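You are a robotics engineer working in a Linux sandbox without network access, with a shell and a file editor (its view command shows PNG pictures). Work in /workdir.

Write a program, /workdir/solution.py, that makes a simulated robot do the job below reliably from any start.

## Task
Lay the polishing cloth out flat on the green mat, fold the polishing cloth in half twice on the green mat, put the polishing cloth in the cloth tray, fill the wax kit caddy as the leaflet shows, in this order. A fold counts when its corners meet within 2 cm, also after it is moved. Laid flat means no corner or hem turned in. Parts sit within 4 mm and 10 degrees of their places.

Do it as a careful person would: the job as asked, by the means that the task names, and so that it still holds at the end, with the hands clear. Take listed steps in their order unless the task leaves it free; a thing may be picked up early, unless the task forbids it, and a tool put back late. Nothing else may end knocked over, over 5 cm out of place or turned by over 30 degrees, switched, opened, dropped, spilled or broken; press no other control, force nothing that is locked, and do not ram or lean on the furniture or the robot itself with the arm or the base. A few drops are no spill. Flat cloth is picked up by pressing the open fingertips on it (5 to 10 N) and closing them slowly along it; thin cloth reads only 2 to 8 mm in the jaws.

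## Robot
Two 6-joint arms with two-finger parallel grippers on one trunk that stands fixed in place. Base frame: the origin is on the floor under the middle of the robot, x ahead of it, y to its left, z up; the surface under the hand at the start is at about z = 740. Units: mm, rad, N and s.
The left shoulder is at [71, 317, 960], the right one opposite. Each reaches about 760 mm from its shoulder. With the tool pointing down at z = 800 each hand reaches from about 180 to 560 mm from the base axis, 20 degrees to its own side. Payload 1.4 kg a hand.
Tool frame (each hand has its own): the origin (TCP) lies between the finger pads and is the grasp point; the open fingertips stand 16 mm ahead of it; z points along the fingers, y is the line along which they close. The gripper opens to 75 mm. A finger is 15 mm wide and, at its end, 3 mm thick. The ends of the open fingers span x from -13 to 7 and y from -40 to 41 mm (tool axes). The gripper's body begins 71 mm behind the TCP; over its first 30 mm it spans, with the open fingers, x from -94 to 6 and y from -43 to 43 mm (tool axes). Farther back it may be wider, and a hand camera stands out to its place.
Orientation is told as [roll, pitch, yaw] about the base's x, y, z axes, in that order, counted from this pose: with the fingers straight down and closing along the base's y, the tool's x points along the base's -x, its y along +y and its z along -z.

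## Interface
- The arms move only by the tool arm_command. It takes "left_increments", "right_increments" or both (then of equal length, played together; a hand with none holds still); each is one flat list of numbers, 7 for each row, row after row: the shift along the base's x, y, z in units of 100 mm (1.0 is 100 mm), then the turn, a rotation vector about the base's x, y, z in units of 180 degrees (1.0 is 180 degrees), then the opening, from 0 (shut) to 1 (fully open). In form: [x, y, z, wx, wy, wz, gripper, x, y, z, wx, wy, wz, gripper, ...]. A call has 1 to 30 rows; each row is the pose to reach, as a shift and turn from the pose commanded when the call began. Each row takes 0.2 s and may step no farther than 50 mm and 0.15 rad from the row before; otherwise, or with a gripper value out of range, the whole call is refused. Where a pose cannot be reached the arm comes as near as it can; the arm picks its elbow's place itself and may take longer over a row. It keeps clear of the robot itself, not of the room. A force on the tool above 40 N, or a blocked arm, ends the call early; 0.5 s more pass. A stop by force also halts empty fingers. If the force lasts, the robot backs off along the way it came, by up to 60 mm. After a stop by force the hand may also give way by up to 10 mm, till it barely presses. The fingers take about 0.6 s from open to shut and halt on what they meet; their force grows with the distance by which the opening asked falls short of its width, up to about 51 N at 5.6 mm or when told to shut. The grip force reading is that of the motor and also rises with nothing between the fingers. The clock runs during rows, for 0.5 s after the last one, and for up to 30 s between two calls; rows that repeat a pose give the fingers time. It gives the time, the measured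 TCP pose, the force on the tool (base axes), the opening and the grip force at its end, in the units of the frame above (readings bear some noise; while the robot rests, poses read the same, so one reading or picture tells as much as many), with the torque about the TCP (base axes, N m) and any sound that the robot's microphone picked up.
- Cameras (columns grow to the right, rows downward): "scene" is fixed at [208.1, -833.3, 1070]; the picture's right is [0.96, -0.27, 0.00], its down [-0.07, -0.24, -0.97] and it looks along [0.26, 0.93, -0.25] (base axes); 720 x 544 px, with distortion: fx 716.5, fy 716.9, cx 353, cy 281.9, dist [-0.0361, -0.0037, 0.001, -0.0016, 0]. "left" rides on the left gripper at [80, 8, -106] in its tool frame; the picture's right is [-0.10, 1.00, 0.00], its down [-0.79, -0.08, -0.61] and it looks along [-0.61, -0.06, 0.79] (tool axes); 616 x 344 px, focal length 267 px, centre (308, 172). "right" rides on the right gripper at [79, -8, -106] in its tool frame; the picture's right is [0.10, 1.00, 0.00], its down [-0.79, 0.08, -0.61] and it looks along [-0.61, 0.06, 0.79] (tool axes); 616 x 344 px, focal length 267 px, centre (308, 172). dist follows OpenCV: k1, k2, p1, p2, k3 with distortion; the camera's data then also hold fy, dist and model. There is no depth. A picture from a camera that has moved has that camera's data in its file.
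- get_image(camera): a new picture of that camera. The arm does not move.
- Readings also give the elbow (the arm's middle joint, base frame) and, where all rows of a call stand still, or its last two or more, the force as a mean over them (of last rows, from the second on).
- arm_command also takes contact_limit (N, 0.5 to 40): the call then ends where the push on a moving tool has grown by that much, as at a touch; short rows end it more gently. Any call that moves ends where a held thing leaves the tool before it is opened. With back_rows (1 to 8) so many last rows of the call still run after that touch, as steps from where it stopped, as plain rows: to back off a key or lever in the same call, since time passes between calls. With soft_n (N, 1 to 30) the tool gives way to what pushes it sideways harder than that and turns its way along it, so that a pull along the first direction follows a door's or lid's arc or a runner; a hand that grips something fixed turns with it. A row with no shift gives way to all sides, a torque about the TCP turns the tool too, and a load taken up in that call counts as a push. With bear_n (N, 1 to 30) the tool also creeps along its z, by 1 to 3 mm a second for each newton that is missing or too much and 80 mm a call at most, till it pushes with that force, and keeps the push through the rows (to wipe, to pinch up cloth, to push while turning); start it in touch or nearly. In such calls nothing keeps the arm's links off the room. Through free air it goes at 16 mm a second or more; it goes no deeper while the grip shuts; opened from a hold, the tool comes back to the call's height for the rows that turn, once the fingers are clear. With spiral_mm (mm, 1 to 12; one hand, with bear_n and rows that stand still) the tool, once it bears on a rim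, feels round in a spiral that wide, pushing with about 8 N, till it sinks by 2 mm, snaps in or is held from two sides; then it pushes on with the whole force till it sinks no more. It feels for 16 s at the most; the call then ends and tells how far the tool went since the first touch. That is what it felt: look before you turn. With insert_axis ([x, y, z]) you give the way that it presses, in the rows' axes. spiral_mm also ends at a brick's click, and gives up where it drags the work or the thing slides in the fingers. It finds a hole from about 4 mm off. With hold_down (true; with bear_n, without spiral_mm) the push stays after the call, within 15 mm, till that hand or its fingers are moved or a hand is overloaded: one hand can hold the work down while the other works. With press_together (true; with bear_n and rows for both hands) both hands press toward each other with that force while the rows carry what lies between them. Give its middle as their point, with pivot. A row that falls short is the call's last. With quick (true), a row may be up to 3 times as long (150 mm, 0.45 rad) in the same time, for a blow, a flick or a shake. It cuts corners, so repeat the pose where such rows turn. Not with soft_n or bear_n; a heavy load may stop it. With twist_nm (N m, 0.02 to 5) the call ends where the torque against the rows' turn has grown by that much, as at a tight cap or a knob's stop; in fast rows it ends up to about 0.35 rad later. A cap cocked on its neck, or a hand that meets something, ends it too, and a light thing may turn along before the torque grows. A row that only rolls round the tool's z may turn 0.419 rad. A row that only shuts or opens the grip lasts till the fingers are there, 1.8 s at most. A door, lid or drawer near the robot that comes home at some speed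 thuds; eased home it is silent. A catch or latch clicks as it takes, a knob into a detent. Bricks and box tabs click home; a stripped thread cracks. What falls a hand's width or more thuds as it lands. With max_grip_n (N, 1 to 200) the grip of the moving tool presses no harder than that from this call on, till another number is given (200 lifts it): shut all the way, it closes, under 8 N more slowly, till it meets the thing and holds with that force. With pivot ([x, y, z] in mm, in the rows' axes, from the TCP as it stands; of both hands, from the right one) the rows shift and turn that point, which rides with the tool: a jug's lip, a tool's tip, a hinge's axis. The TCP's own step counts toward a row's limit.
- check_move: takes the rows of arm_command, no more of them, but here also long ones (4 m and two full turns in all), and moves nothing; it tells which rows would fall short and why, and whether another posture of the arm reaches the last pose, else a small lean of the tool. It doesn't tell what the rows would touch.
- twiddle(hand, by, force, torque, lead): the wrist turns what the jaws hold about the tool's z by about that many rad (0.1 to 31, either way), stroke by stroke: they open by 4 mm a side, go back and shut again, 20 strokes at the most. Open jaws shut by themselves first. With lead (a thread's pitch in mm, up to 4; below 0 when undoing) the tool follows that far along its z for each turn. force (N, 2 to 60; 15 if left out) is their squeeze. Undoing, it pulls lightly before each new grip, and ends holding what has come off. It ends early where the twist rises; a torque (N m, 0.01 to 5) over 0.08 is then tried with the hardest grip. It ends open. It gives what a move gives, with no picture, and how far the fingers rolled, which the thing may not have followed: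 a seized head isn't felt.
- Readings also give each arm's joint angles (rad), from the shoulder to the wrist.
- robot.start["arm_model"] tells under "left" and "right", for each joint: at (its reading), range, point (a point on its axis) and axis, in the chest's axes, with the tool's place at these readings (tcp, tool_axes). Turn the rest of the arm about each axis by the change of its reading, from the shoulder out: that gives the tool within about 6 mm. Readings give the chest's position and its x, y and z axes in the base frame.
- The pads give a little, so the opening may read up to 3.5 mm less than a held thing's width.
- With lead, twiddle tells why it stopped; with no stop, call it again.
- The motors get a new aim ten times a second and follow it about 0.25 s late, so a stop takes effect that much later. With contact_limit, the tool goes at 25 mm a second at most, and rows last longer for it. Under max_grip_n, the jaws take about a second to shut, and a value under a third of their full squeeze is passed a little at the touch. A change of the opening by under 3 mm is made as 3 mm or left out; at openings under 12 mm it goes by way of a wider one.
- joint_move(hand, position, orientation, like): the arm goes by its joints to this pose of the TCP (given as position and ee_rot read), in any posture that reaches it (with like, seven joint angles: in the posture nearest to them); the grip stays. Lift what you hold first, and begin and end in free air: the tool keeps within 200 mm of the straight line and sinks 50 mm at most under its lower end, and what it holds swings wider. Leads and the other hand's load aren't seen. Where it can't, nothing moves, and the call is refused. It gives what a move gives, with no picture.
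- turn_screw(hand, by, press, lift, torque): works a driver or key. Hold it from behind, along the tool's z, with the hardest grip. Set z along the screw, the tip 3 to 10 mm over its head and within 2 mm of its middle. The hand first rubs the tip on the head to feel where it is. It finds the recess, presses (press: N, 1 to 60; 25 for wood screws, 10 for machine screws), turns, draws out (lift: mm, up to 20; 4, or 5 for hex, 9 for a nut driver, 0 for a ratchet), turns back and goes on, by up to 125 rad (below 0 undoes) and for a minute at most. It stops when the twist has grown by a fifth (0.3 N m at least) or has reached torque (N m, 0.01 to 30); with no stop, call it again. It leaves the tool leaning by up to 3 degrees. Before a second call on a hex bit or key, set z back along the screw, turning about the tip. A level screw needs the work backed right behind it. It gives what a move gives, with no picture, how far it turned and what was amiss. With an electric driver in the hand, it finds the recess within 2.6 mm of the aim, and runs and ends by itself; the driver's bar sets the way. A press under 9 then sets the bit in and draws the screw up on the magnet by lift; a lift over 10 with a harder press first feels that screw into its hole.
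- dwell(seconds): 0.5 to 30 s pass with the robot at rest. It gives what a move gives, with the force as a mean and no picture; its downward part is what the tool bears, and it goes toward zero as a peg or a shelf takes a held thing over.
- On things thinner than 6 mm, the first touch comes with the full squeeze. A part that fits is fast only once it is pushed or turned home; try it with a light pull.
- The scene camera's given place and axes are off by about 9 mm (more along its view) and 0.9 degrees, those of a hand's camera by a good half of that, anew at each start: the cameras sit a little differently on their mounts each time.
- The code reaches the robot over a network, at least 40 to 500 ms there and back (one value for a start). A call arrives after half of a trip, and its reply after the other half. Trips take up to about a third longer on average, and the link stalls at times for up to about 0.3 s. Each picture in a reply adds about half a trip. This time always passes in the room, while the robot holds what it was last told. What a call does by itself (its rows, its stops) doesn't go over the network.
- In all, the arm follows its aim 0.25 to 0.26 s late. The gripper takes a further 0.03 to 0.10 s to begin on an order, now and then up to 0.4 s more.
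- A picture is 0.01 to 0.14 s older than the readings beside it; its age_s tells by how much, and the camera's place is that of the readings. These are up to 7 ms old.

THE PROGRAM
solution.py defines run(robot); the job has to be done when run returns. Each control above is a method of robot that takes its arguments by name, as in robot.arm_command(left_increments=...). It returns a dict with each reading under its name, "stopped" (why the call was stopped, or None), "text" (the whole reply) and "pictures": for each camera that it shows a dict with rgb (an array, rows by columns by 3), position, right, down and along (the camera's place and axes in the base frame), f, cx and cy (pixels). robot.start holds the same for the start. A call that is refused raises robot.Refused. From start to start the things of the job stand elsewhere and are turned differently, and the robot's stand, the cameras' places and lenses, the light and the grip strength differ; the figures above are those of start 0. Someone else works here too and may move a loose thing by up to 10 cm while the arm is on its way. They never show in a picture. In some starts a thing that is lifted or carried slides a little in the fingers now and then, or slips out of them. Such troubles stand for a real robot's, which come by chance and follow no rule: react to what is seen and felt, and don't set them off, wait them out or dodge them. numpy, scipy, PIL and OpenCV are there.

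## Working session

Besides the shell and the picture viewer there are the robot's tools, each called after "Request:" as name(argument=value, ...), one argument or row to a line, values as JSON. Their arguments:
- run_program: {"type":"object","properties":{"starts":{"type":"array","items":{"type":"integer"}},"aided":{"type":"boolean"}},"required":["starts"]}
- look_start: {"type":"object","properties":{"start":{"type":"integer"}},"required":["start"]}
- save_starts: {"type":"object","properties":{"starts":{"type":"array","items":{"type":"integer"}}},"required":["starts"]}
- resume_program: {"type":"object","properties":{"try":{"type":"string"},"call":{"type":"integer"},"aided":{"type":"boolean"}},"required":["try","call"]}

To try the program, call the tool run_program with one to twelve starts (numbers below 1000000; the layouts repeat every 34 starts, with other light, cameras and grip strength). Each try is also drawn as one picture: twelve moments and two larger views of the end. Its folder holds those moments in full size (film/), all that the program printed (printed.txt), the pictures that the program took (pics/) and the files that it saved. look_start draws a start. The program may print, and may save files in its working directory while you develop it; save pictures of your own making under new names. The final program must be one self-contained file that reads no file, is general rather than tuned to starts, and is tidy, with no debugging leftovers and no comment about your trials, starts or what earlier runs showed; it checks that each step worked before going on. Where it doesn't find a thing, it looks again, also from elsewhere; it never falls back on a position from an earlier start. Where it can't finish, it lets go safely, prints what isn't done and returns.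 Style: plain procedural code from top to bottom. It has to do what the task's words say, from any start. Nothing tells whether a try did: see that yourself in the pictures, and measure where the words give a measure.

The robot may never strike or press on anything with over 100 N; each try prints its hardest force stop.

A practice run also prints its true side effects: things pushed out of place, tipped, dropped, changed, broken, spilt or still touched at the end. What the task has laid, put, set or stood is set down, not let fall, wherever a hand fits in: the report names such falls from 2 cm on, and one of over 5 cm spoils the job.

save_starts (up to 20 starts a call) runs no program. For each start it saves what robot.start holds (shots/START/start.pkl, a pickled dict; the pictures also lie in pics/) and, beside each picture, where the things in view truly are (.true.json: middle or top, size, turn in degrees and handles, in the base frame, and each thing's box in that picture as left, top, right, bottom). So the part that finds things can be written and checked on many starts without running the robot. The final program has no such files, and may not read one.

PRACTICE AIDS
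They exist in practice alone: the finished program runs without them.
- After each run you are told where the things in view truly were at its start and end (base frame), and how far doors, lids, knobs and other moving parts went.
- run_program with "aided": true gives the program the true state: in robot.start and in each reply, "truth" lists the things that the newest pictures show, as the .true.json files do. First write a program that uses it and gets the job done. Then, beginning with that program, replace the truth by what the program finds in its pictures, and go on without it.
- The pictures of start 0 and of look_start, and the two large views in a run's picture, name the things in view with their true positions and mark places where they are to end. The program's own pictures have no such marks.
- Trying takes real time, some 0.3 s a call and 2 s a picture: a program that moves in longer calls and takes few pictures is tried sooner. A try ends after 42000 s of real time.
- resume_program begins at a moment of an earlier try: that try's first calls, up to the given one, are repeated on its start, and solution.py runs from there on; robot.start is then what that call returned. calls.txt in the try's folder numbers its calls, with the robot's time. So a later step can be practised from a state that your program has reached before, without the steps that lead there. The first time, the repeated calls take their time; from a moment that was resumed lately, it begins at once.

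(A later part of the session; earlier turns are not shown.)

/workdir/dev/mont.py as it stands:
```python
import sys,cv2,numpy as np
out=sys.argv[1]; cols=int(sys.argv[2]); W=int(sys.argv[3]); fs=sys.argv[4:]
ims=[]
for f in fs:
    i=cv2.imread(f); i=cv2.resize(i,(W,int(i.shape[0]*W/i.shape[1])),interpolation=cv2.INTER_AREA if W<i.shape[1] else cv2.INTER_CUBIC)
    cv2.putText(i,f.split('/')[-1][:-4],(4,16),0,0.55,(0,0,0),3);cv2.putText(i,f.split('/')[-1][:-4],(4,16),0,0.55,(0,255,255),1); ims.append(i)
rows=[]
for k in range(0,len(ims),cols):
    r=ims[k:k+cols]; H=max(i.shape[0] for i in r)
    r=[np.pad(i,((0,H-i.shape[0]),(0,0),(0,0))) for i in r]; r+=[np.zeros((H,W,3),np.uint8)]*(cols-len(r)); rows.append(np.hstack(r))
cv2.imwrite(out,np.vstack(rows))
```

View /workdir/view/m.png

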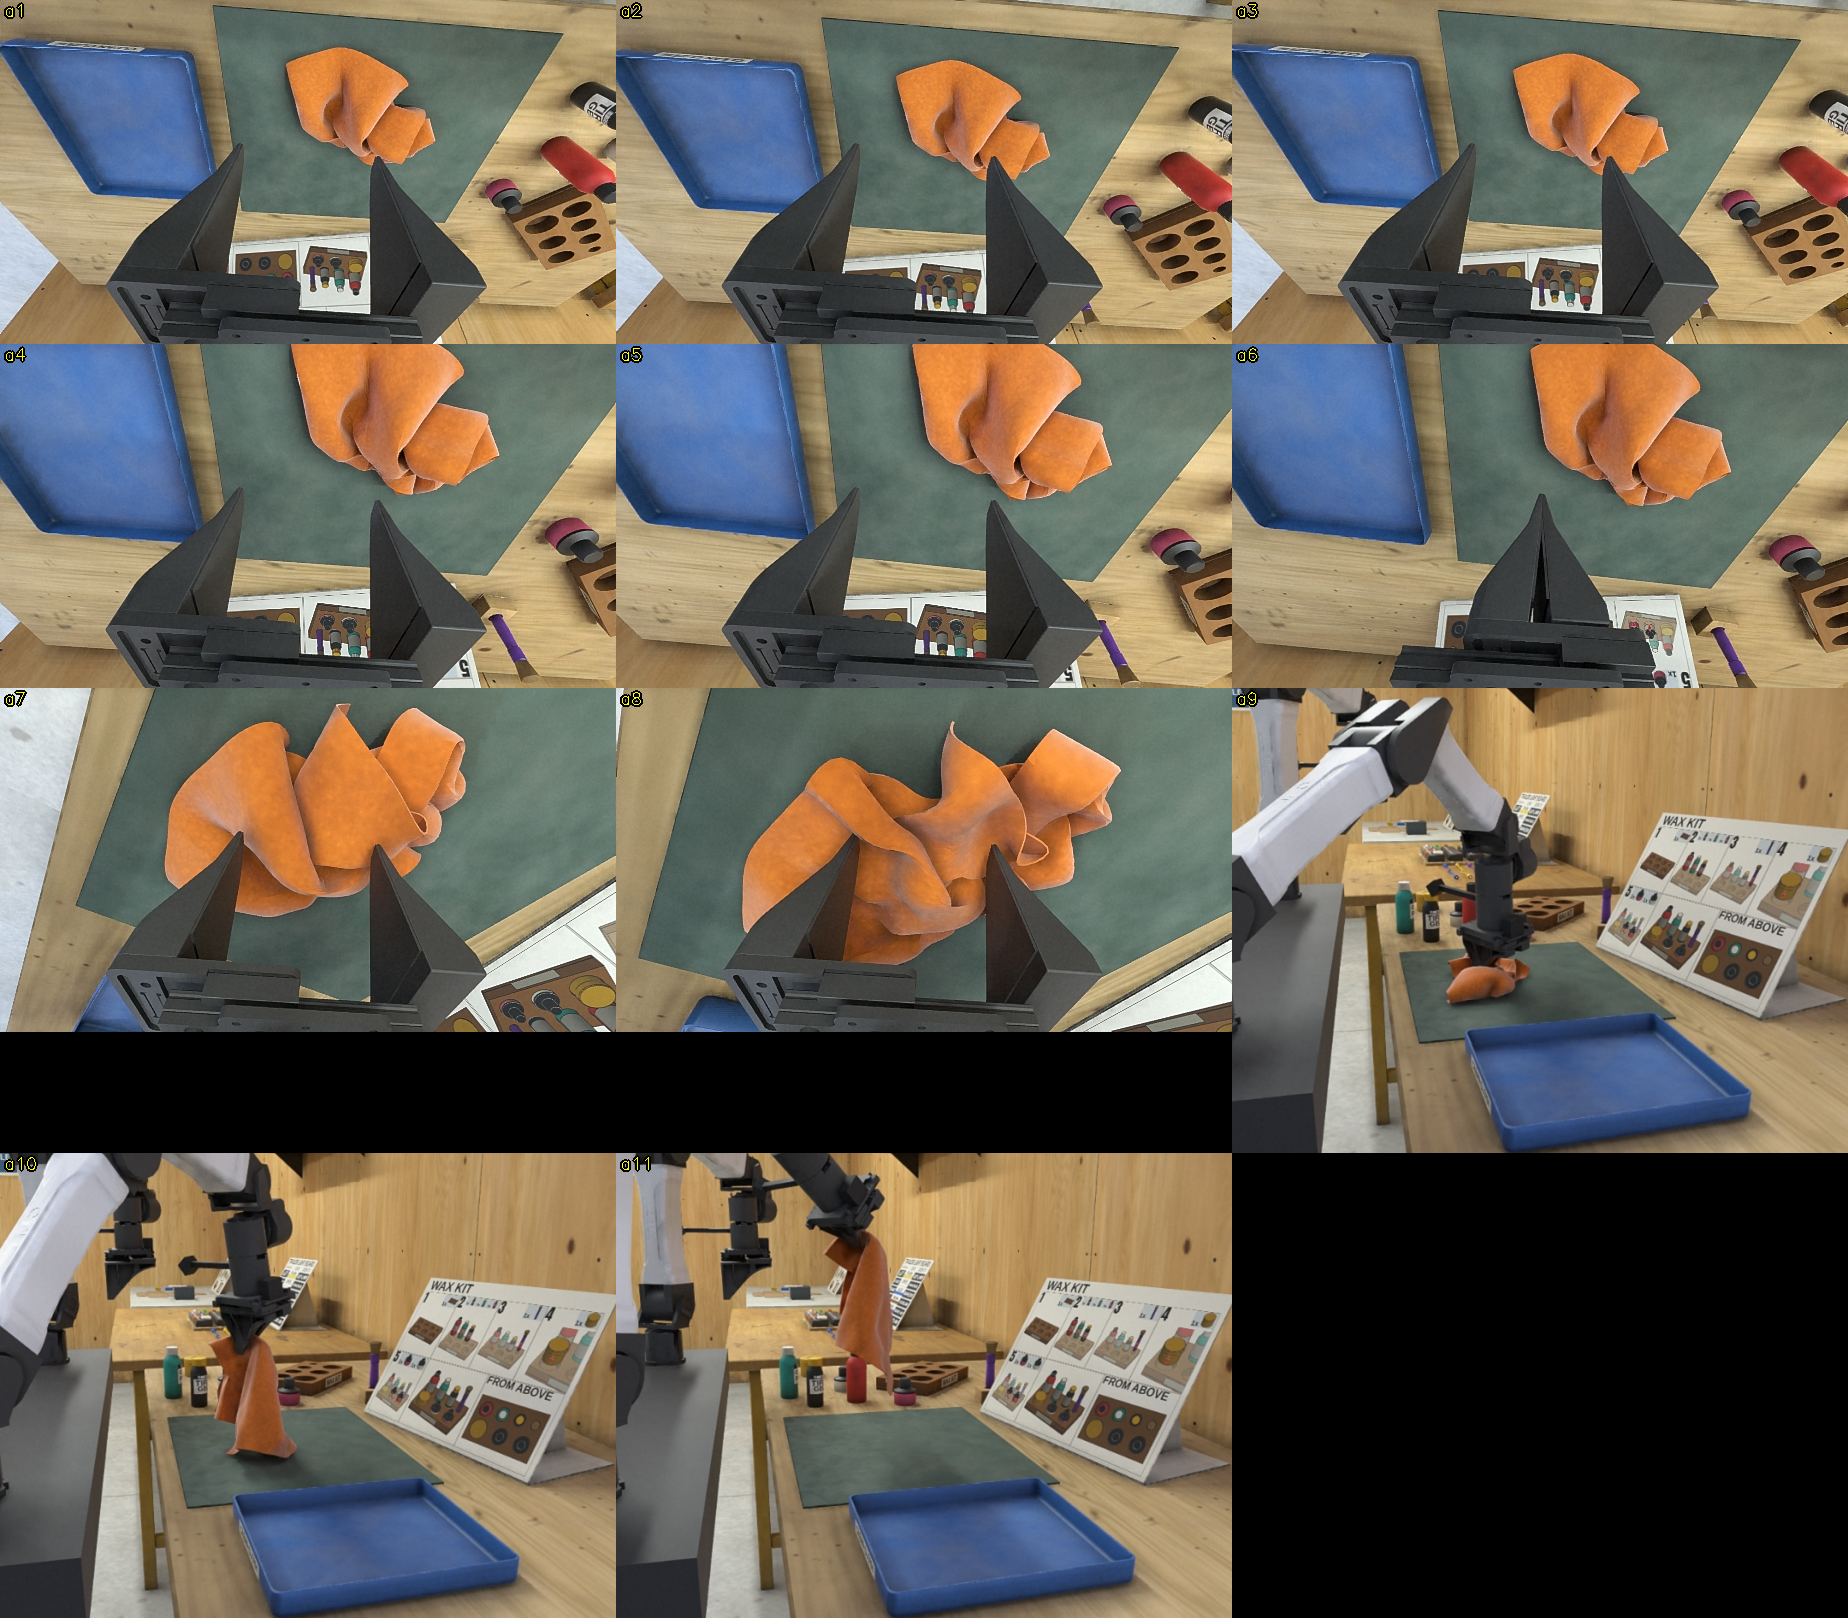

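```bash
cd /workdir && which gcc g++ cc clang; python3 -c "import numba" ; python3 -c "import matplotlib"; pip list 2>/dev/null | head -30
cat > dev/lib1.py <<'E'
import numpy as np, cv2, time, pickle, json
from scipy.spatial.transform import Rotation as Rot
np.set_printoptions(precision=1, suppress=True, linewidth=200)
DOWN = np.diag([-1.0, 1.0, -1.0])
BASE = {'left': np.array([60.0, 300.0, 960.0]), 'right': np.array([60.0, -300.0, 960.0])}
FORE = np.hypot(245, 60); BEND = np.arctan2(60, 245)
WRIST = np.array([44.0, 0.0, 166.3])
LOW = np.array([-2.5, -1.536, 0.035, -1.536, -1.536, -2.059]); HIGH = np.array([2.5, 2.059, 3.054, 1.536, 1.536, 2.059])
S = {}
def rx(a): c,s=np.cos(a),np.sin(a); return np.array([[1,0,0],[0,c,-s],[0,s,c]])
def ry(a): c,s=np.cos(a),np.sin(a); return np.array([[c,0,s],[0,1,0],[-s,0,c]])
def rz(a): c,s=np.cos(a),np.sin(a); return np.array([[c,-s,0],[s,c,0],[0,0,1]])
def fk(h,q):
    R=rz(q[0]); p=BASE[h]+R@[20,0,0]
    R=R@ry(q[1]); p=p+R@[0,0,264]
    R=R@ry(q[2]-np.pi/2); p=p+R@[245,0,60]
    R=R@ry(q[3]-np.pi/2); p=p+R@[0,0,-74]
    R=R@rx(q[4])@rz(q[5])@DOWN
    return p+R@WRIST,R
def ik(h,p,R,margin=0.04):
    w=np.asarray(p,float)-R@WRIST-BASE[h]
    q0=np.arctan2(w[1],w[0])
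    M=rz(-q0)@R@DOWN
    pitch=np.arctan2(M[0,2],M[2,2]); q4=-np.arcsin(np.clip(M[1,2],-1,1)); q5=np.arctan2(M[1,0],M[1,1])
    u=np.hypot(w[0],w[1])-20+74*np.sin(pitch); v=w[2]+74*np.cos(pitch)
    d=np.hypot(u,v)
    if d>264+FORE-100*margin or d<60: return None
    a=np.arccos((264**2+d*d-FORE**2)/(2*264*d)); b=np.arccos((264**2+FORE**2-d*d)/(2*264*FORE))
    q1=np.arctan2(u,v)-a; q2=np.pi-b+BEND
    q=np.array([q0,q1,q2,pitch-q1-q2+np.pi,q4,q5])
    if np.any(q<LOW+margin) or np.any(q>HIGH-margin): return None
    return q
def joints(h,r=None):
    j=(r or S['r'])[h+'_joint angles']; s=1 if h=='left' else -1
    return np.array([-s*j[0],j[1],j[3],j[4],s*(j[5]-np.pi/2),s*j[6]])
def rpy_to_R(r): return Rot.from_euler('xyz', r).as_matrix() @ DOWN
def tool(yaw=0, tilt=0, side=0, spin=0):
    return rz(np.radians(yaw))@ry(-np.radians(tilt))@rx(np.radians(side))@rz(np.radians(spin))@ DOWN
def heading(h,p): return np.degrees(np.arctan2(p[1]-BASE[h][1],p[0]-BASE[h][0]))
def pose(h): return np.array(S['r'][h+'_position']), rpy_to_R(S['r'][h+'_ee_rot'])
def begin(robot):
    S['robot']=robot; S['r']=robot.start; S['n']=0; S['log']=[]
    for h in ('left','right'):
        S[h]=list(pose(h))+[1.0 if robot.start[h+'_grip_width']>10 else 0.0]
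def path(h,p,R,n,joint):
    p0,R0,_=S[h]
    if joint:
        a,b=ik(h,p0,R0,-0.05),ik(h,p,R,0)
        return [fk(h,a+(b-a)*i/n) for i in range(1,n+1)]
    rv=Rot.from_matrix(R@R0.T).as_rotvec()
    return [(p0+(p-p0)*i/n,Rot.from_rotvec(rv*i/n).as_matrix()@R0) for i in range(1,n+1)]
def play(paths,show=True,**kw):
    n=max(len(v) for v in paths.values())
    for k in range(0,n,30):
        args={}
        for h,rows in paths.items():
            rows=(rows+[rows[-1]]*n)[k:min(n,k+30)]; p0,R0,_=S[h]
            args[h+'_increments']=[float(v) for p,R,g in rows for v in [*((p-p0)/100),*(Rot.from_matrix(R@R0.T).as_rotvec()/np.pi),g]]
            S[h]=list(rows[-1])
        t=time.time()
        S['r']=r=S['robot'].arm_command(**args,**kw)
        short=[(k_,v) for k_,v in r.items() if 'out of reach' in k_ or 'short' in k_]
        for h in paths:
            p,R=pose(h)
            if show or short or r['stopped']: print('t=%.1f real %.1f'%(r['time_s'],time.time()-t),h,'cmd',S[h][0],'err',p-S[h][0],'rot',np.degrees(Rot.from_matrix(R@S[h][1].T).as_rotvec()),'F',r[h+'_force'],'w',r[h+'_grip_width'],'stop',r['stopped'],short)
            if short or r['stopped']: S[h][:2]=p,R
        if short or r['stopped']: break
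    return r
def go(goals, step=45, hold=0, n=1, joint=False, **kw):
    G={h:(S[h][0] if p is None else np.array(p,float),S[h][1] if R is None else R,S[h][2] if g is None else g) for h,(p,R,g) in goals.items()}
    while True:
        P={h:path(h,p,R,n,joint) for h,(p,R,g) in G.items()}
        if all(np.linalg.norm(a[0]-b[0])<=step and Rot.from_matrix(a[1]@b[1].T).magnitude()<0.14 for h in P for a,b in zip([S[h]]+P[h],P[h])): break
        n+=1
    return play({h:[(p,R,S[h][2]+(G[h][2]-S[h][2])*(i+1)/n) for i,(p,R) in enumerate(P[h])]+[G[h]]*hold for h in P},**kw)
def snap(cam, name):
    r=S['robot'].get_image(camera=cam)
    pic=r['pictures'][cam]
    pickle.dump({'pic':pic,'r':{k:v for k,v in S['r'].items() if k!='pictures'},'truth':r.get('truth'),'cam':cam,'cmd':{h:S[h] for h in BASE}},open(f'{name}.pkl','wb'))
    cv2.imwrite(f'{name}.png',pic['rgb'][:,:,::-1])
    return r
def truth(r,name):
    for t in r['truth']:
        if t['name']==name: return t
CAM={'left':(np.array([80,8,-106.]),np.array([[-0.10,1,0],[-0.79,-0.08,-0.61],[-0.61,-0.06,0.79]]).T),'right':(np.array([79,-8,-106.]),np.array([[0.10,1,0],[-0.79,0.08,-0.61],[-0.61,0.06,0.79]]).T)}
E
cat > dev/e2.py <<'E'
def run(robot):
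    begin(robot)
    mat=np.array(truth(robot.start,'green mat')['top'])
    rng=np.random.default_rng(1)
    corners=mat+np.array([[180,210,0],[180,-210,0],[-180,210,0],[-180,-210,0]])
    for h in ('right','left'):
        o='left' if h=='right' else 'right'
        s=1 if o=='left' else -1
        p=np.array([250,s*520,1000.])
        go({o:(p,tool(heading(o,p),15),0)},joint=True)
        Q=[]
        while len(Q)<22:
            p=mat+[rng.uniform(-300,100),rng.uniform(-350,350),rng.uniform(150,420)]
            if p[0]<230 or (p[1]>mat[1]+180 and p[2]<950): continue
            R=tool(heading(h,p)+rng.uniform(-30,30),rng.uniform(-20,35),rng.uniform(-30,30),rng.uniform(-100,100))
            q=ik(h,p,R,0.08)
            if q is None or abs(p[1]-s*520)<350: continue
            c=(corners-(p+R@CAM[h][0]))@(R@CAM[h][1])
            uv=c[:,:2]/c[:,2:]*267+[308,172]
            if np.sum((c[:,2]>0)&(uv[:,0]>15)&(uv[:,0]<600)&(uv[:,1]>15)&(uv[:,1]<290))<4: continue
            Q.append(q)
        cur=joints(h); k=0
        while Q:
            i=np.argmin([np.abs(q-cur).max() for q in Q]); cur=Q.pop(i)
            go({h:(*fk(h,cur),0)},joint=True,hold=1)
            snap(h,f'c_{h}_{k:02d}'); k+=1
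E
cat dev/lib1.py dev/e2.py > solution.py
python3 - <<'E'
import sys; sys.path.insert(0,'/workdir/dev')
from lib1 import *
np.set_printoptions(precision=3)
for s in (0,1,2):
    d=pickle.load(open(f'/workdir/shots/{s}/start.pkl','rb'))
    for h in BASE:
        q=joints(h,d); p,R=fk(h,q); print(p,d[h+'_position'],Rot.from_matrix(R@DOWN).as_euler('xyz'),d[h+'_ee_rot'],ik(h,p,R,0)-q)
        pic=d['pictures'][h]; R=rpy_to_R(d[h+'_ee_rot'])
        print('  cam',R.T@(pic['position']-d[h+'_position']),(R.T@np.array([pic['right'],pic['down'],pic['along']]).T).T.ravel(),pic['f'],pic['cx'],pic['cy'],pic['rgb'].shape,pic.get('dist'))
E
```

```text
[168.472 533.585 966.201] [168.7, 533.3, 966.3] [ 0.012 -0.002  0.007] [0.01, 0.0, 0.007] [-0.  0.  0.  0. -0.  0.]
  cam [  79.055    7.801 -104.727] [-0.098  0.995  0.    -0.787 -0.077 -0.612 -0.609 -0.06   0.791] 267.4 308.0 172.0 (344, 616, 3) None
[271.973   7.791 968.07 ] [271.8, 7.8, 968.6] [0.012 0.004 0.006] [0.012, 0.002, 0.007] [ 0.  0. -0.  0. -0.  0.]
  cam [  79.673   -7.171 -106.135] [ 0.097  0.995  0.001 -0.788  0.077 -0.611 -0.608  0.058  0.792] 267.4 308.0 172.0 (344, 616, 3) None
[283.786 436.847 987.889] [283.8, 436.7, 988.0] [0.008 0.005 0.005] [0.007, 0.005, 0.007] [-0. -0.  0.  0.  0.  0.]
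  cam [  78.973    8.18  -104.352] [-0.101  0.995 -0.    -0.787 -0.08  -0.611 -0.608 -0.062  0.791] 267.4 308.0 172.0 (344, 616, 3) None
[ 321.859 -222.759  967.353] [321.5, -222.7, 967.2] [0.005 0.017 0.002] [0.005, 0.017, 0.004] [ 0.  0.  0. -0.  0. -0.]
  cam [  79.847   -6.957 -106.194] [ 0.094  0.996 -0.001 -0.789  0.074 -0.61  -0.608  0.058  0.792] 267.4 308.0 172.0 (344, 616, 3) None
[ 158.962  546.867 1002.768] [159.0, 546.6, 1002.8] [0.002 0.007 0.004] [0.002, 0.007, 0.003] [-0. -0.  0. -0. -0.  0.]
  cam [  79.914    8.148 -105.027] [-0.097  0.995  0.    -0.787 -0.077 -0.612 -0.609 -0.06   0.791] 267.4 308.0 172.0 (344, 616, 3) None
[269.69   46.312 967.909] [269.6, 46.4, 967.8] [ 0.002 -0.008  0.007] [0.002, -0.009, 0.007] [-0.  0. -0.  0. -0.  0.]
  cam [  79.608   -8.423 -106.438] [ 0.099  0.995  0.    -0.787  0.078 -0.611 -0.608  0.06   0.791] 267.4 308.0 172.0 (344, 616, 3) None
which: no gcc in (/usr/local/sbin:/usr/local/bin:/usr/sbin:/usr/bin:/sbin:/bin)
which: no g++ in (/usr/local/sbin:/usr/local/bin:/usr/sbin:/usr/bin:/sbin:/bin)
which: no cc in (/usr/local/sbin:/usr/local/bin:/usr/sbin:/usr/bin:/sbin:/bin)
which: no clang in (/usr/local/sbin:/usr/local/bin:/usr/sbin:/usr/bin:/sbin:/bin)
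Traceback (most recent call last):
  File "<string>", line 1, in <module>
    import numba
ModuleNotFoundError: No module named 'numba'
Traceback (most recent call last):
  File "<string>", line 1, in <module>
    import matplotlib
ModuleNotFoundError: No module named 'matplotlib'
```

Request:
run_program(
  starts=[0,4,6,9],
  aided=true,
)

```text
start 0: the program ran to its end; ended at 76 s after 90 calls; force stops 0; side effects: none; picture: runs/004_start0/film.png
truly, at the start (base frame, mm): polishing cloth middle [389.0, 99.0, 767.0], its own corners [[392.0, 162.0, 744.0], [471.0, 117.0, 750.0], [313.0, 26.0, 744.0], [366.0, 171.0, 752.0]], 24% lying open; green mat top [440.0, 100.0, 743.0], turned -90.0 degrees; tray top [440.0, -255.0, 744.0], turned -90.0 degrees; wax kit caddy middle [607.0, 544.0, 755.0], turned 47.0 degrees; polish bottle middle [419.0, 408.0, 797.0], turned 140.0 degrees; glass rinse bottle middle [284.0, 472.0, 795.0], turned 106.0 degrees; tire gel bottle middle [330.0, 388.0, 790.0], turned 35.0 degrees; detailing brush middle [695.0, 348.0, 806.0], turned -95.0 degrees; car wax tin middle [353.0, 685.0, 763.0], turned -129.0 degrees; buffing pad middle [408.0, 509.0, 767.0], turned -121.0 degrees; waxing pad middle [514.0, 367.0, 767.0], turned -111.0 degrees; cloth tray middle [440.0, -255.0, 754.0], turned -90.0 degrees
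truly, at the end (base frame, mm): polishing cloth middle [389.0, 99.0, 767.0], its own corners [[392.0, 162.0, 744.0], [471.0, 117.0, 750.0], [313.0, 26.0, 744.0], [366.0, 171.0, 752.0]], 24% lying open; green mat top [440.0, 100.0, 743.0], turned -90.0 degrees; tray top [440.0, -255.0, 744.0], turned -90.0 degrees; wax kit caddy middle [607.0, 544.0, 755.0], turned 47.0 degrees; polish bottle middle [419.0, 408.0, 797.0], turned 140.0 degrees; glass rinse bottle middle [284.0, 472.0, 795.0], turned 106.0 degrees; tire gel bottle middle [330.0, 388.0, 790.0], turned 35.0 degrees; detailing brush middle [695.0, 348.0, 806.0], turned -95.0 degrees; car wax tin middle [353.0, 685.0, 763.0], turned -129.0 degrees; buffing pad middle [408.0, 509.0, 767.0], turned -121.0 degrees; waxing pad middle [514.0, 367.0, 767.0], turned -111.0 degrees; cloth tray middle [440.0, -255.0, 754.0], turned -90.0 degrees
 956.1] err [-0.3 -1.2  0.6] rot [-0.4  0.  -0.3] F [1.7, 1.3, 1.8] w 0.0 stop None []
t=48.3 real 2.9 left cmd [240.8 275.  960.7] err [-2.8  1.4 -2.1] rot [ 0.6 -0.1  0.4] F [-3.3, -0.7, -0.2] w 0.0 stop None []
t=49.8 real 2.3 left cmd [304.3 335.3 957.2] err [-5.  -1.5  0.8] rot [-0.4  0.3 -0.4] F [-3.6, -1.2, -1.6] w 0.0 stop None []
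t=51.6 real 3.1 left cmd [299.6 432.7 956. ] err [ 0.6  0.1 -0.2] rot [0.2 0.6 0.6] F [2.7, 0.8, 1.8] w 0.0 stop None []
t=53.3 real 2.7 left cmd [ 291.8  382.5 1048.2] err [ 0.8  0.3 -3.8] rot [-0.4 -0.   0.2] F [-0.2, 1.0, -2.8] w 0.0 stop None []
t=54.5 real 2.1 left cmd [ 299.5  423.1 1041.4] err [-0.1 -0.6  0.7] rot [-0.2  0.4  0.5] F [1.2, -0.2, 2.7] w 0.0 stop None []
t=55.8 real 2.1 left cmd [291.2 408.4 998. ] err [3.5 2.4 5.8] rot [ 0.8 -0.8  0.3] F [0.4, -0.5, 1.7] w 0.0 stop None []
t=57.2 real 2.6 left cmd [301.6 449.6 992.5] err [-1.6  0.4 -0.9] rot [-0.3 -0.3  0.1] F [-2.8, -2.5, -2.9] w 0.0 stop None []
t=58.9 real 3.1 left cmd [ 364.6  431.3 1018.1] err [-1.4 -0.4 -0.4] rot [-0.2 -0.4 -0.1] F [-5.9, -1.1, -3.9] w 0.0 stop None []
t=60.1 real 2.3 left cmd [ 393.3  392.3 1043.2] err [-3.9  1.7 -6.5] rot [0.1 1.4 0.1] F [-0.7, 1.5, -1.9] w 0.0 stop None []
t=61.4 real 2.2 left cmd [ 403.5  386.5 1066.1] err [-0.2  0.4 -2.7] rot [-0.   0.8  0.4] F [2.8, 1.2, 2.6] w 0.0 stop None []
t=62.6 real 2.2 left cmd [ 407.5  414.4 1033.6] err [-0.4 -3.7  1.2] rot [-0.4 -0.4  0.4] F [-2.2, -0.1, -1.8] w 0.0 stop None []
t=64.0 real 2.6 left cmd [ 408.   349.6 1080.5] err [ 0.7 -0.5 -1.6] rot [-0.2  0.5 -0.4] F [0.7, 1.6, 0.2] w 0.0 stop None []
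t=65.5 real 2.7 left cmd [345.3 354.5 997.1] err [ 4.8 -2.6  4.8] rot [-0.3 -1.4 -0.7] F [0.2, -0.6, 1.0] w 0.0 stop None []
t=67.0 real 3.1 left cmd [ 311.7  321.5 1025.1] err [ 4.5 -1.5 -0.3] rot [-0.7 -0.6  0.7] F [2.7, -0.8, 1.7] w 0.0 stop None []
t=68.4 real 2.8 left cmd [ 288.8  352.3 1061.7] err [ 0.1 -1.4  0.9] rot [-0.1  0.2 -0.5] F [1.1, -1.2, 2.2] w 0.0 stop None []
t=69.6 real 2.2 left cmd [ 267.6  335.1 1046.6] err [-0.5  0.4  1.4] rot [-0.2  0.5 -0.4] F [0.8, 0.8, 1.7] w 0.0 stop None []
t=71.5 real 3.3 left cmd [ 381.2  297.  1158.4] err [-1.1  1.5 -0.9] rot [-0.  -0.3  0.8] F [-3.8, 1.8, -7.3] w 0.0 stop None []
t=73.3 real 3.6 left cmd [ 425.7  388.  1020.1] err [-1.1  1.2  4.2] rot [ 0.5 -0.7 -0.4] F [0.0, -0.3, 2.4] w 0.0 stop None []
t=76.0 real 4.8 left cmd [ 235.8  221.8 1042.6] err [ 3.7  2.  -0.9] rot [ 0.4 -0.5 -0.1] F [4.2, 0.1, 4.3] w 0.0 stop None []

start 4: the program ran to its end; ended at 93 s after 90 calls; force stops 0; side effects: none; picture: runs/004_start4/film.png
truly, at the start (base frame, mm): polishing cloth middle [337.0, -153.0, 762.0], its own corners [[360.0, -83.0, 744.0], [425.0, -150.0, 751.0], [248.0, -175.0, 744.0], [312.0, -76.0, 744.0]], 24% lying open; green mat top [390.0, -100.0, 743.0], turned -90.0 degrees; tray top [390.0, -455.0, 744.0], turned -90.0 degrees; wax kit caddy middle [534.0, 318.0, 755.0], turned 103.0 degrees; polish bottle middle [380.0, 207.0, 797.0], turned 167.0 degrees; glass rinse bottle middle [318.0, 456.0, 795.0], turned 12.0 degrees; tire gel bottle middle [479.0, 145.0, 790.0], turned 3.0 degrees; detailing brush middle [617.0, 118.0, 806.0], turned -89.0 degrees; car wax tin middle [289.0, 181.0, 763.0], turned -95.0 degrees; buffing pad middle [256.0, 255.0, 767.0], turned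 77.0 degrees; waxing pad middle [261.0, 346.0, 767.0], turned -127.0 degrees; drying block middle [617.0, 118.0, 755.0], turned -89.0 degrees; cloth tray middle [390.0, -455.0, 754.0], turned -90.0 degrees
truly, at the end (base frame, mm): polishing cloth middle [337.0, -153.0, 762.0], its own corners [[360.0, -83.0, 744.0], [425.0, -150.0, 751.0], [248.0, -175.0, 744.0], [312.0, -76.0, 744.0]], 24% lying open; green mat top [390.0, -100.0, 743.0], turned -90.0 degrees; tray top [390.0, -455.0, 744.0], turned -90.0 degrees; wax kit caddy middle [534.0, 318.0, 755.0], turned 103.0 degrees; polish bottle middle [380.0, 207.0, 797.0], turned 167.0 degrees; glass rinse bottle middle [318.0, 456.0, 795.0], turned 12.0 degrees; tire gel bottle middle [479.0, 145.0, 790.0], turned 3.0 degrees; detailing brush middle [617.0, 118.0, 806.0], turned -89.0 degrees; car wax tin middle [289.0, 181.0, 763.0], turned -95.0 degrees; buffing pad middle [256.0, 255.0, 767.0], turned 77.0 degrees; waxing pad middle [261.0, 346.0, 767.0], turned -127.0 degrees; cloth tray middle [390.0, -455.0, 754.0], turned -90.0 degrees; drying block middle [617.0, 118.0, 755.0], turned -89.0 degrees
152.4 1074.1] err [-0.4  0.3 -0.4] rot [-0.5 -0.1 -0.4] F [-2.3, 2.0, -3.5] w 0.0 stop None []
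t=57.2 real 2.7 left cmd [ 310.3  235.3 1150.8] err [-1.  -4.4 -0.5] rot [-0.6  0.4 -0.1] F [-0.3, -1.0, -0.1] w 0.0 stop None []
t=58.9 real 2.6 left cmd [ 370.4  240.5 1070.6] err [-0.1 -0.5  5.6] rot [ 0.1 -0.5  0.5] F [0.9, -0.6, 2.3] w 0.0 stop None []
t=60.9 real 3.2 left cmd [338.5 249.5 954.1] err [-0.4 -0.9  1.8] rot [ 0.5 -0.5 -0.4] F [-0.9, -0.2, 1.8] w 0.0 stop None []
t=62.8 real 3.3 left cmd [249.6 232.7 956. ] err [ 2.4 -2.9  0.9] rot [-0.7 -0.6  0.3] F [2.3, -0.5, 1.5] w 0.0 stop None []
t=64.5 real 3.0 left cmd [ 268.3  240.8 1020.4] err [-1.5 -0.6 -3.1] rot [ 0.   0.5 -0.4] F [0.0, 0.4, -1.7] w 0.0 stop None []
t=65.8 real 2.3 left cmd [243.  228.4 985.3] err [-1.5 -1.8  1.7] rot [-0.1 -0.  -0.5] F [0.2, -0.1, 0.0] w 0.0 stop None []
t=67.4 real 2.5 left cmd [308.4 206.2 966.7] err [-1.9 -1.1 -2.4] rot [ 0.1  0.5 -0.6] F [-0.8, -1.1, 0.7] w 0.0 stop None []
t=69.1 real 2.7 left cmd [ 250.8  177.6 1050.8] err [-0.2 -2.5 -3.5] rot [-0.   0.4 -0.2] F [2.1, 2.6, -4.6] w 0.0 stop None []
t=70.7 real 2.6 left cmd [ 302.3  117.  1071.1] err [-1.4  2.2 -1.4] rot [-0.3  0.5 -0.3] F [-0.7, 3.5, -3.9] w 0.0 stop None []
t=72.8 real 4.0 left cmd [ 327.6  157.4 1002.1] err [-2.7  1.4  1.2] rot [ 0.4 -0.2 -0.4] F [-3.3, 2.8, -2.9] w 0.0 stop None []
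t=74.7 real 3.2 left cmd [ 395.5  225.3 1024.2] err [-2.3  5.6  1. ] rot [ 0.4 -0.5  0.7] F [-6.3, 1.5, -4.5] w 0.0 stop None []
t=76.4 real 3.1 left cmd [ 475.7  233.2 1069.1] err [-4.6  2.6 -1.1] rot [0.3 0.3 0.3] F [-5.5, 0.8, -3.5] w 0.0 stop None []
t=78.4 real 3.6 left cmd [ 362.7  241.8 1079.4] err [ 2.5 -0.8  0.5] rot [-0.7 -0.3  0.7] F [2.7, -0.2, 2.3] w 0.0 stop None []
t=80.5 real 3.9 left cmd [ 429.   118.5 1148.5] err [-4.7  5.  -3.9] rot [0.4 0.7 0.8] F [-0.3, 0.3, -0.9] w 0.0 stop None []
t=82.8 real 4.0 left cmd [ 436.6  202.6 1026.5] err [2.1 1.8 1.5] rot [ 0.8  0.1 -0.4] F [3.2, -0.4, 1.9] w 0.0 stop None []
t=85.0 real 3.5 left cmd [267.5 198.6 988.3] err [4.3 3.2 1.6] rot [ 0.7 -0.7 -0.3] F [3.6, -0.3, 1.8] w 0.0 stop None []
t=87.5 real 4.5 left cmd [234.8 141.1 988.9] err [1.5 0.4 2.4] rot [ 0.3 -0.8 -0.2] F [0.7, 0.4, 2.5] w 0.0 stop None []
t=89.6 real 3.6 left cmd [ 232.8  122.7 1030.6] err [-0.9  0.1 -0.6] rot [-0.3  0.4 -0.5] F [-1.2, 2.3, -2.6] w 0.0 stop None []
t=92.4 real 4.6 left cmd [233.  106.9 966.7] err [-0.2 -0.4  1. ] rot [ 0.3 -0.4 -0.6] F [0.9, -0.8, 1.3] w 0.0 stop None []

start 6: the program ran to its end; ended at 81 s after 90 calls; force stops 0; side effects: none; picture: runs/004_start6/film.png
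truly, at the start (base frame, mm): polishing cloth middle [341.0, 68.0, 762.0], its own corners [[376.0, 119.0, 744.0], [446.0, 52.0, 758.0], [257.0, 36.0, 744.0], [318.0, 134.0, 744.0]], 24% lying open; green mat top [340.0, 0.0, 743.0], turned -90.0 degrees; tray top [340.0, -355.0, 744.0], turned -90.0 degrees; wax kit caddy middle [447.0, 417.0, 755.0], turned 81.0 degrees; polish bottle middle [314.0, 347.0, 797.0], turned -54.0 degrees; glass rinse bottle middle [210.0, 431.0, 795.0], turned 132.0 degrees; tire gel bottle middle [319.0, 425.0, 790.0], turned 40.0 degrees; detailing brush middle [576.0, 262.0, 806.0], turned -82.0 degrees; car wax tin middle [225.0, 275.0, 763.0], turned -117.0 degrees; buffing pad middle [320.0, 574.0, 767.0], turned -76.0 degrees; waxing pad middle [177.0, 361.0, 767.0], turned -74.0 degrees; cloth tray middle [340.0, -355.0, 754.0], turned -90.0 degrees; drying block middle [576.0, 262.0, 755.0], turned -82.0 degrees
truly, at the end (base frame, mm): polishing cloth middle [341.0, 68.0, 762.0], its own corners [[376.0, 119.0, 744.0], [446.0, 52.0, 758.0], [257.0, 36.0, 744.0], [318.0, 134.0, 744.0]], 24% lying open; tray top [340.0, -355.0, 744.0], turned -90.0 degrees; wax kit caddy middle [447.0, 417.0, 755.0], turned 81.0 degrees; polish bottle middle [314.0, 347.0, 797.0], turned -54.0 degrees; glass rinse bottle middle [210.0, 431.0, 795.0], turned 132.0 degrees; tire gel bottle middle [319.0, 425.0, 790.0], turned 40.0 degrees; detailing brush middle [576.0, 262.0, 806.0], turned -82.0 degrees; car wax tin middle [225.0, 275.0, 763.0], turned -117.0 degrees; buffing pad middle [320.0, 574.0, 767.0], turned -76.0 degrees; waxing pad middle [177.0, 361.0, 767.0], turned -74.0 degrees; cloth tray middle [340.0, -355.0, 754.0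], turned -90.0 degrees; drying block middle [576.0, 262.0, 755.0], turned -82.0 degrees
err [ 0.1  0.5 -3.8] rot [-0.5  0.8  0.4] F [-0.2, -0.2, -1.7] w 0.0 stop None []
t=51.6 real 2.9 left cmd [ 292.2  257.4 1068.8] err [-2.6  2.2 -5.1] rot [-0.4  1.6  0.3] F [0.3, 0.5, -1.4] w 0.0 stop None []
t=53.0 real 2.2 left cmd [ 320.   217.9 1111.1] err [-1.8  4.3 -3.5] rot [-0.2  0.9 -0.1] F [-0.2, 2.1, -2.3] w 0.0 stop None []
t=54.9 real 3.4 left cmd [336.7 226.4 983.4] err [ 1.7 -0.5  4.6] rot [ 0.2 -0.6 -0.4] F [0.5, -1.1, 2.0] w 0.0 stop None []
t=56.2 real 2.2 left cmd [318.7 262.5 976.7] err [ 4.9 -1.8 -0.2] rot [ 0.2 -0.3  0.1] F [3.6, -0.6, 1.6] w 0.0 stop None []
t=57.6 real 2.3 left cmd [309.2 283.1 971.8] err [ 2.6 -3.3  0.9] rot [-0.5  0.3  0. ] F [2.4, -1.1, 1.2] w 0.0 stop None []
t=59.0 real 2.4 left cmd [ 328.1  236.5 1009.5] err [ 0.1  3.4 -0.9] rot [ 0.5 -0.2  0.6] F [-5.2, 2.2, -4.3] w 0.0 stop None []
t=60.5 real 3.0 left cmd [ 361.1  323.1 1088.8] err [ 1.8 -1.9 -6.3] rot [-0.6  0.9 -0. ] F [-0.4, -2.0, -3.0] w 0.0 stop None []
t=62.0 real 2.8 left cmd [ 365.4  332.7 1013. ] err [ 0.9 -0.5  3.2] rot [ 0.4 -0.6 -0.3] F [0.8, -1.0, 1.6] w 0.0 stop None []
t=63.4 real 2.2 left cmd [364.3 331.4 997.1] err [ 1.3 -0.4 -1.4] rot [0.5 0.6 0.4] F [0.4, -0.4, 0.4] w 0.0 stop None []
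t=64.8 real 2.4 left cmd [354.2 331.6 969.7] err [ 0.7  0.8 -1.1] rot [-0.5  0.7  0.4] F [3.1, 2.0, 1.6] w 0.0 stop None []
t=66.5 real 3.4 left cmd [ 338.4  299.2 1076.5] err [ 0.7  2.1 -4.2] rot [0.  0.5 0.8] F [-0.7, 0.0, -1.9] w 0.0 stop None []
t=68.2 real 3.3 left cmd [ 354.8  349.7 1004.7] err [-1.1 -3.6 -2.7] rot [-0.7 -0.1 -0.1] F [-4.2, -0.9, -2.0] w 0.0 stop None []
t=69.8 real 2.7 left cmd [ 381.2  313.5 1115. ] err [ 1.5 -0.6 -5.8] rot [-0.2  0.8 -0.3] F [-0.5, 1.3, -2.8] w 0.0 stop None []
t=71.4 real 2.8 left cmd [ 379.   218.5 1148.5] err [-0.6  0.6 -7.1] rot [-0.1  1.7 -0.1] F [-0.5, 2.0, -3.2] w 0.0 stop None []
t=73.9 real 5.1 left cmd [ 305.   313.1 1155.2] err [ 3.1 -3.2 -4.2] rot [-0.1  0.2 -0.8] F [0.3, -1.3, -1.4] w 0.0 stop None []
t=75.7 real 3.2 left cmd [ 359.3  301.9 1010.9] err [ 1.1 -4.4  1.9] rot [-0.2 -0.6 -0.5] F [0.5, -0.8, 2.3] w 0.0 stop None []
t=77.2 real 2.8 left cmd [ 261.6  276.8 1030.3] err [ 4.  -0.3  0.8] rot [ 0.2 -0.7 -0.3] F [2.5, 0.1, 2.2] w 0.0 stop None []
t=78.6 real 2.4 left cmd [ 259.8  279.7 1030.8] err [ 0.8 -1.2  0.1] rot [-0.6  0.1 -0.1] F [0.9, 1.3, -0.4] w 0.0 stop None []
t=80.4 real 3.3 left cmd [ 301.5  232.3 1011.3] err [ 0.6 -1.5  0.5] rot [-0.6  0.6  0.3] F [1.2, 0.2, 1.0] w 0.0 stop None []

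start 9: the program ran to its end; ended at 104 s after 90 calls; force stops 0; side effects: none; picture: runs/004_start9/film.png
truly, at the start (base frame, mm): polishing cloth middle [438.0, 32.0, 762.0], its own corners [[487.0, 84.0, 744.0], [531.0, 5.0, 750.0], [352.0, 22.0, 744.0], [467.0, 112.0, 745.0]], 28% lying open; green mat top [440.0, 0.0, 743.0], turned -90.0 degrees; tray top [440.0, -355.0, 744.0], turned -90.0 degrees; wax kit caddy middle [600.0, 385.0, 755.0], turned 9.0 degrees; polish bottle middle [639.0, 75.0, 797.0], turned -17.0 degrees; glass rinse bottle middle [409.0, 434.0, 795.0], turned -153.0 degrees; tire gel bottle middle [395.0, 374.0, 790.0], turned -83.0 degrees; detailing brush middle [589.0, 256.0, 806.0], turned -91.0 degrees; car wax tin middle [407.0, 282.0, 763.0], turned -174.0 degrees; buffing pad middle [359.0, 531.0, 767.0], turned -110.0 degrees; waxing pad middle [321.0, 321.0, 767.0], turned 113.0 degrees; drying block middle [589.0, 256.0, 755.0], turned -91.0 degrees; cloth tray middle [440.0, -355.0, 754.0], turned -90.0 degrees
truly, at the end (base frame, mm): polishing cloth middle [438.0, 32.0, 762.0], its own corners [[487.0, 84.0, 744.0], [531.0, 5.0, 750.0], [352.0, 22.0, 744.0], [467.0, 112.0, 745.0]], 28% lying open; tray top [440.0, -355.0, 744.0], turned -90.0 degrees; wax kit caddy middle [600.0, 385.0, 755.0], turned 9.0 degrees; polish bottle middle [639.0, 75.0, 797.0], turned -17.0 degrees; glass rinse bottle middle [409.0, 434.0, 795.0], turned -153.0 degrees; tire gel bottle middle [395.0, 374.0, 790.0], turned -83.0 degrees; detailing brush middle [589.0, 256.0, 806.0], turned -91.0 degrees; car wax tin middle [407.0, 282.0, 763.0], turned -174.0 degrees; buffing pad middle [359.0, 531.0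, 767.0], turned -110.0 degrees; waxing pad middle [321.0, 321.0, 767.0], turned 113.0 degrees; cloth tray middle [440.0, -355.0, 754.0], turned -90.0 degrees; drying block middle [589.0, 256.0, 755.0], turned -91.0 degrees
md [243.3 291.5 966.5] err [1.  0.4 3.3] rot [-0.1 -0.4  0.3] F [0.8, 1.2, 1.4] w 0.0 stop None []
t=61.5 real 2.6 left cmd [254.4 233.4 956.1] err [1.3 0.9 2.6] rot [-0.4  0.5 -0.3] F [2.3, 1.3, 2.2] w 0.0 stop None []
t=63.6 real 3.5 left cmd [ 255.6  320.4 1001.1] err [ 2.1 -2.6 -3.1] rot [-0.6  0.3 -0.1] F [-0.4, -0.5, -2.1] w 0.0 stop None []
t=65.5 real 3.2 left cmd [ 284.9  312.8 1031.1] err [-3.5  0.4 -4.4] rot [-0.3  1.5  0.3] F [0.6, 1.7, -2.5] w 0.0 stop None []
t=67.2 real 2.8 left cmd [307.5 273.1 980.4] err [1.4 1.8 4.2] rot [ 0.1 -0.5  0.3] F [1.0, 0.2, 2.1] w 0.0 stop None []
t=68.9 real 2.5 left cmd [ 334.7  303.4 1000.3] err [-1.2 -0.6 -1.5] rot [ 0.3 -0.4 -0.4] F [-3.5, 0.2, -3.1] w 0.0 stop None []
t=70.9 real 3.2 left cmd [ 251.8  318.3 1006.4] err [ 4.2 -2.3  1.7] rot [-0.2 -0.5 -0.6] F [2.7, -1.3, 1.6] w 0.0 stop None []
t=73.8 real 5.6 left cmd [ 296.6  228.3 1019.1] err [-1.6 -1.3 -1.1] rot [-0.6  0.   0.5] F [-1.3, 2.0, -1.9] w 0.0 stop None []
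t=75.8 real 3.2 left cmd [364.9 274.8 975.8] err [-2.1 -0.3 -1.7] rot [ 0.3  0.5 -0.1] F [3.3, -1.0, 1.7] w 0.0 stop None []
t=77.8 real 3.3 left cmd [ 318.3  340.8 1020.4] err [3.7 0.2 3. ] rot [ 0.2 -0.5 -0.1] F [0.0, -0.8, 1.1] w 0.0 stop None []
t=79.7 real 3.7 left cmd [299.6 332.7 956. ] err [1.  0.7 2. ] rot [ 0.4 -0.7 -0.3] F [-1.0, -1.0, -0.3] w 0.0 stop None []
t=81.9 real 3.6 left cmd [ 393.3  292.3 1043.2] err [-1.2 -0.1  1.5] rot [-0.5 -0.1  0.6] F [-5.8, 1.0, -5.8] w 0.0 stop None []
t=84.2 real 3.8 left cmd [433.8 337.9 972.5] err [ 0.5 -0.5  3.8] rot [ 0.8 -0.5 -0.7] F [0.2, -1.2, -0.1] w 0.0 stop None []
t=86.2 real 3.1 left cmd [439.4 336.8 951.3] err [-1.2  0.1  2.9] rot [-0.1 -0.5  0.4] F [-4.7, -0.8, -2.2] w 0.0 stop None []
t=88.3 real 3.4 left cmd [ 448.2  193.2 1012.8] err [0.5 0.8 2.7] rot [-0.8 -0.  -0.5] F [-3.5, 1.0, -2.8] w 0.0 stop None []
t=90.7 real 3.8 left cmd [ 260.9  171.  1031.2] err [ 1.8 -2.1  0.4] rot [-0.1  0.8 -0.3] F [1.9, -1.8, 3.0] w 0.0 stop None []
t=93.2 real 4.3 left cmd [243.8 184.2 950.2] err [ 1.8 -0.7 -0.5] rot [ 0.5  0.1 -0.6] F [3.2, -2.7, 2.4] w 0.0 stop None []
t=96.4 real 5.0 left cmd [ 230.3  207.3 1026.4] err [ 1.  -3.5  0.8] rot [-0.9  0.4  0.2] F [1.5, -0.3, 1.7] w 0.0 stop None []
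t=99.3 real 4.1 left cmd [ 360.3  335.3 1150.8] err [ 1.1  1.4 -1.5] rot [-0.1 -0.3  0.2] F [-2.8, -0.6, -3.7] w 0.0 stop None []
t=103.0 real 5.7 left cmd [239.5 205.2 998.8] err [1.2 3.  2.2] rot [ 0.5  0.2 -0.6] F [3.9, 0.4, 1.4] w 0.0 stop None []
```

```bash
cd /workdir; ls runs
```

```text
003_start0
004_start0
004_start4
004_start6
004_start9
```

```bash
cd /workdir
python3 dev/mont.py view/m.png 4 480 runs/004_start{0,4,6,9}/c_right_{03,15}.png runs/004_start{0,4,6,9}/c_left_{03,15}.png
```

```text
(no output)
```

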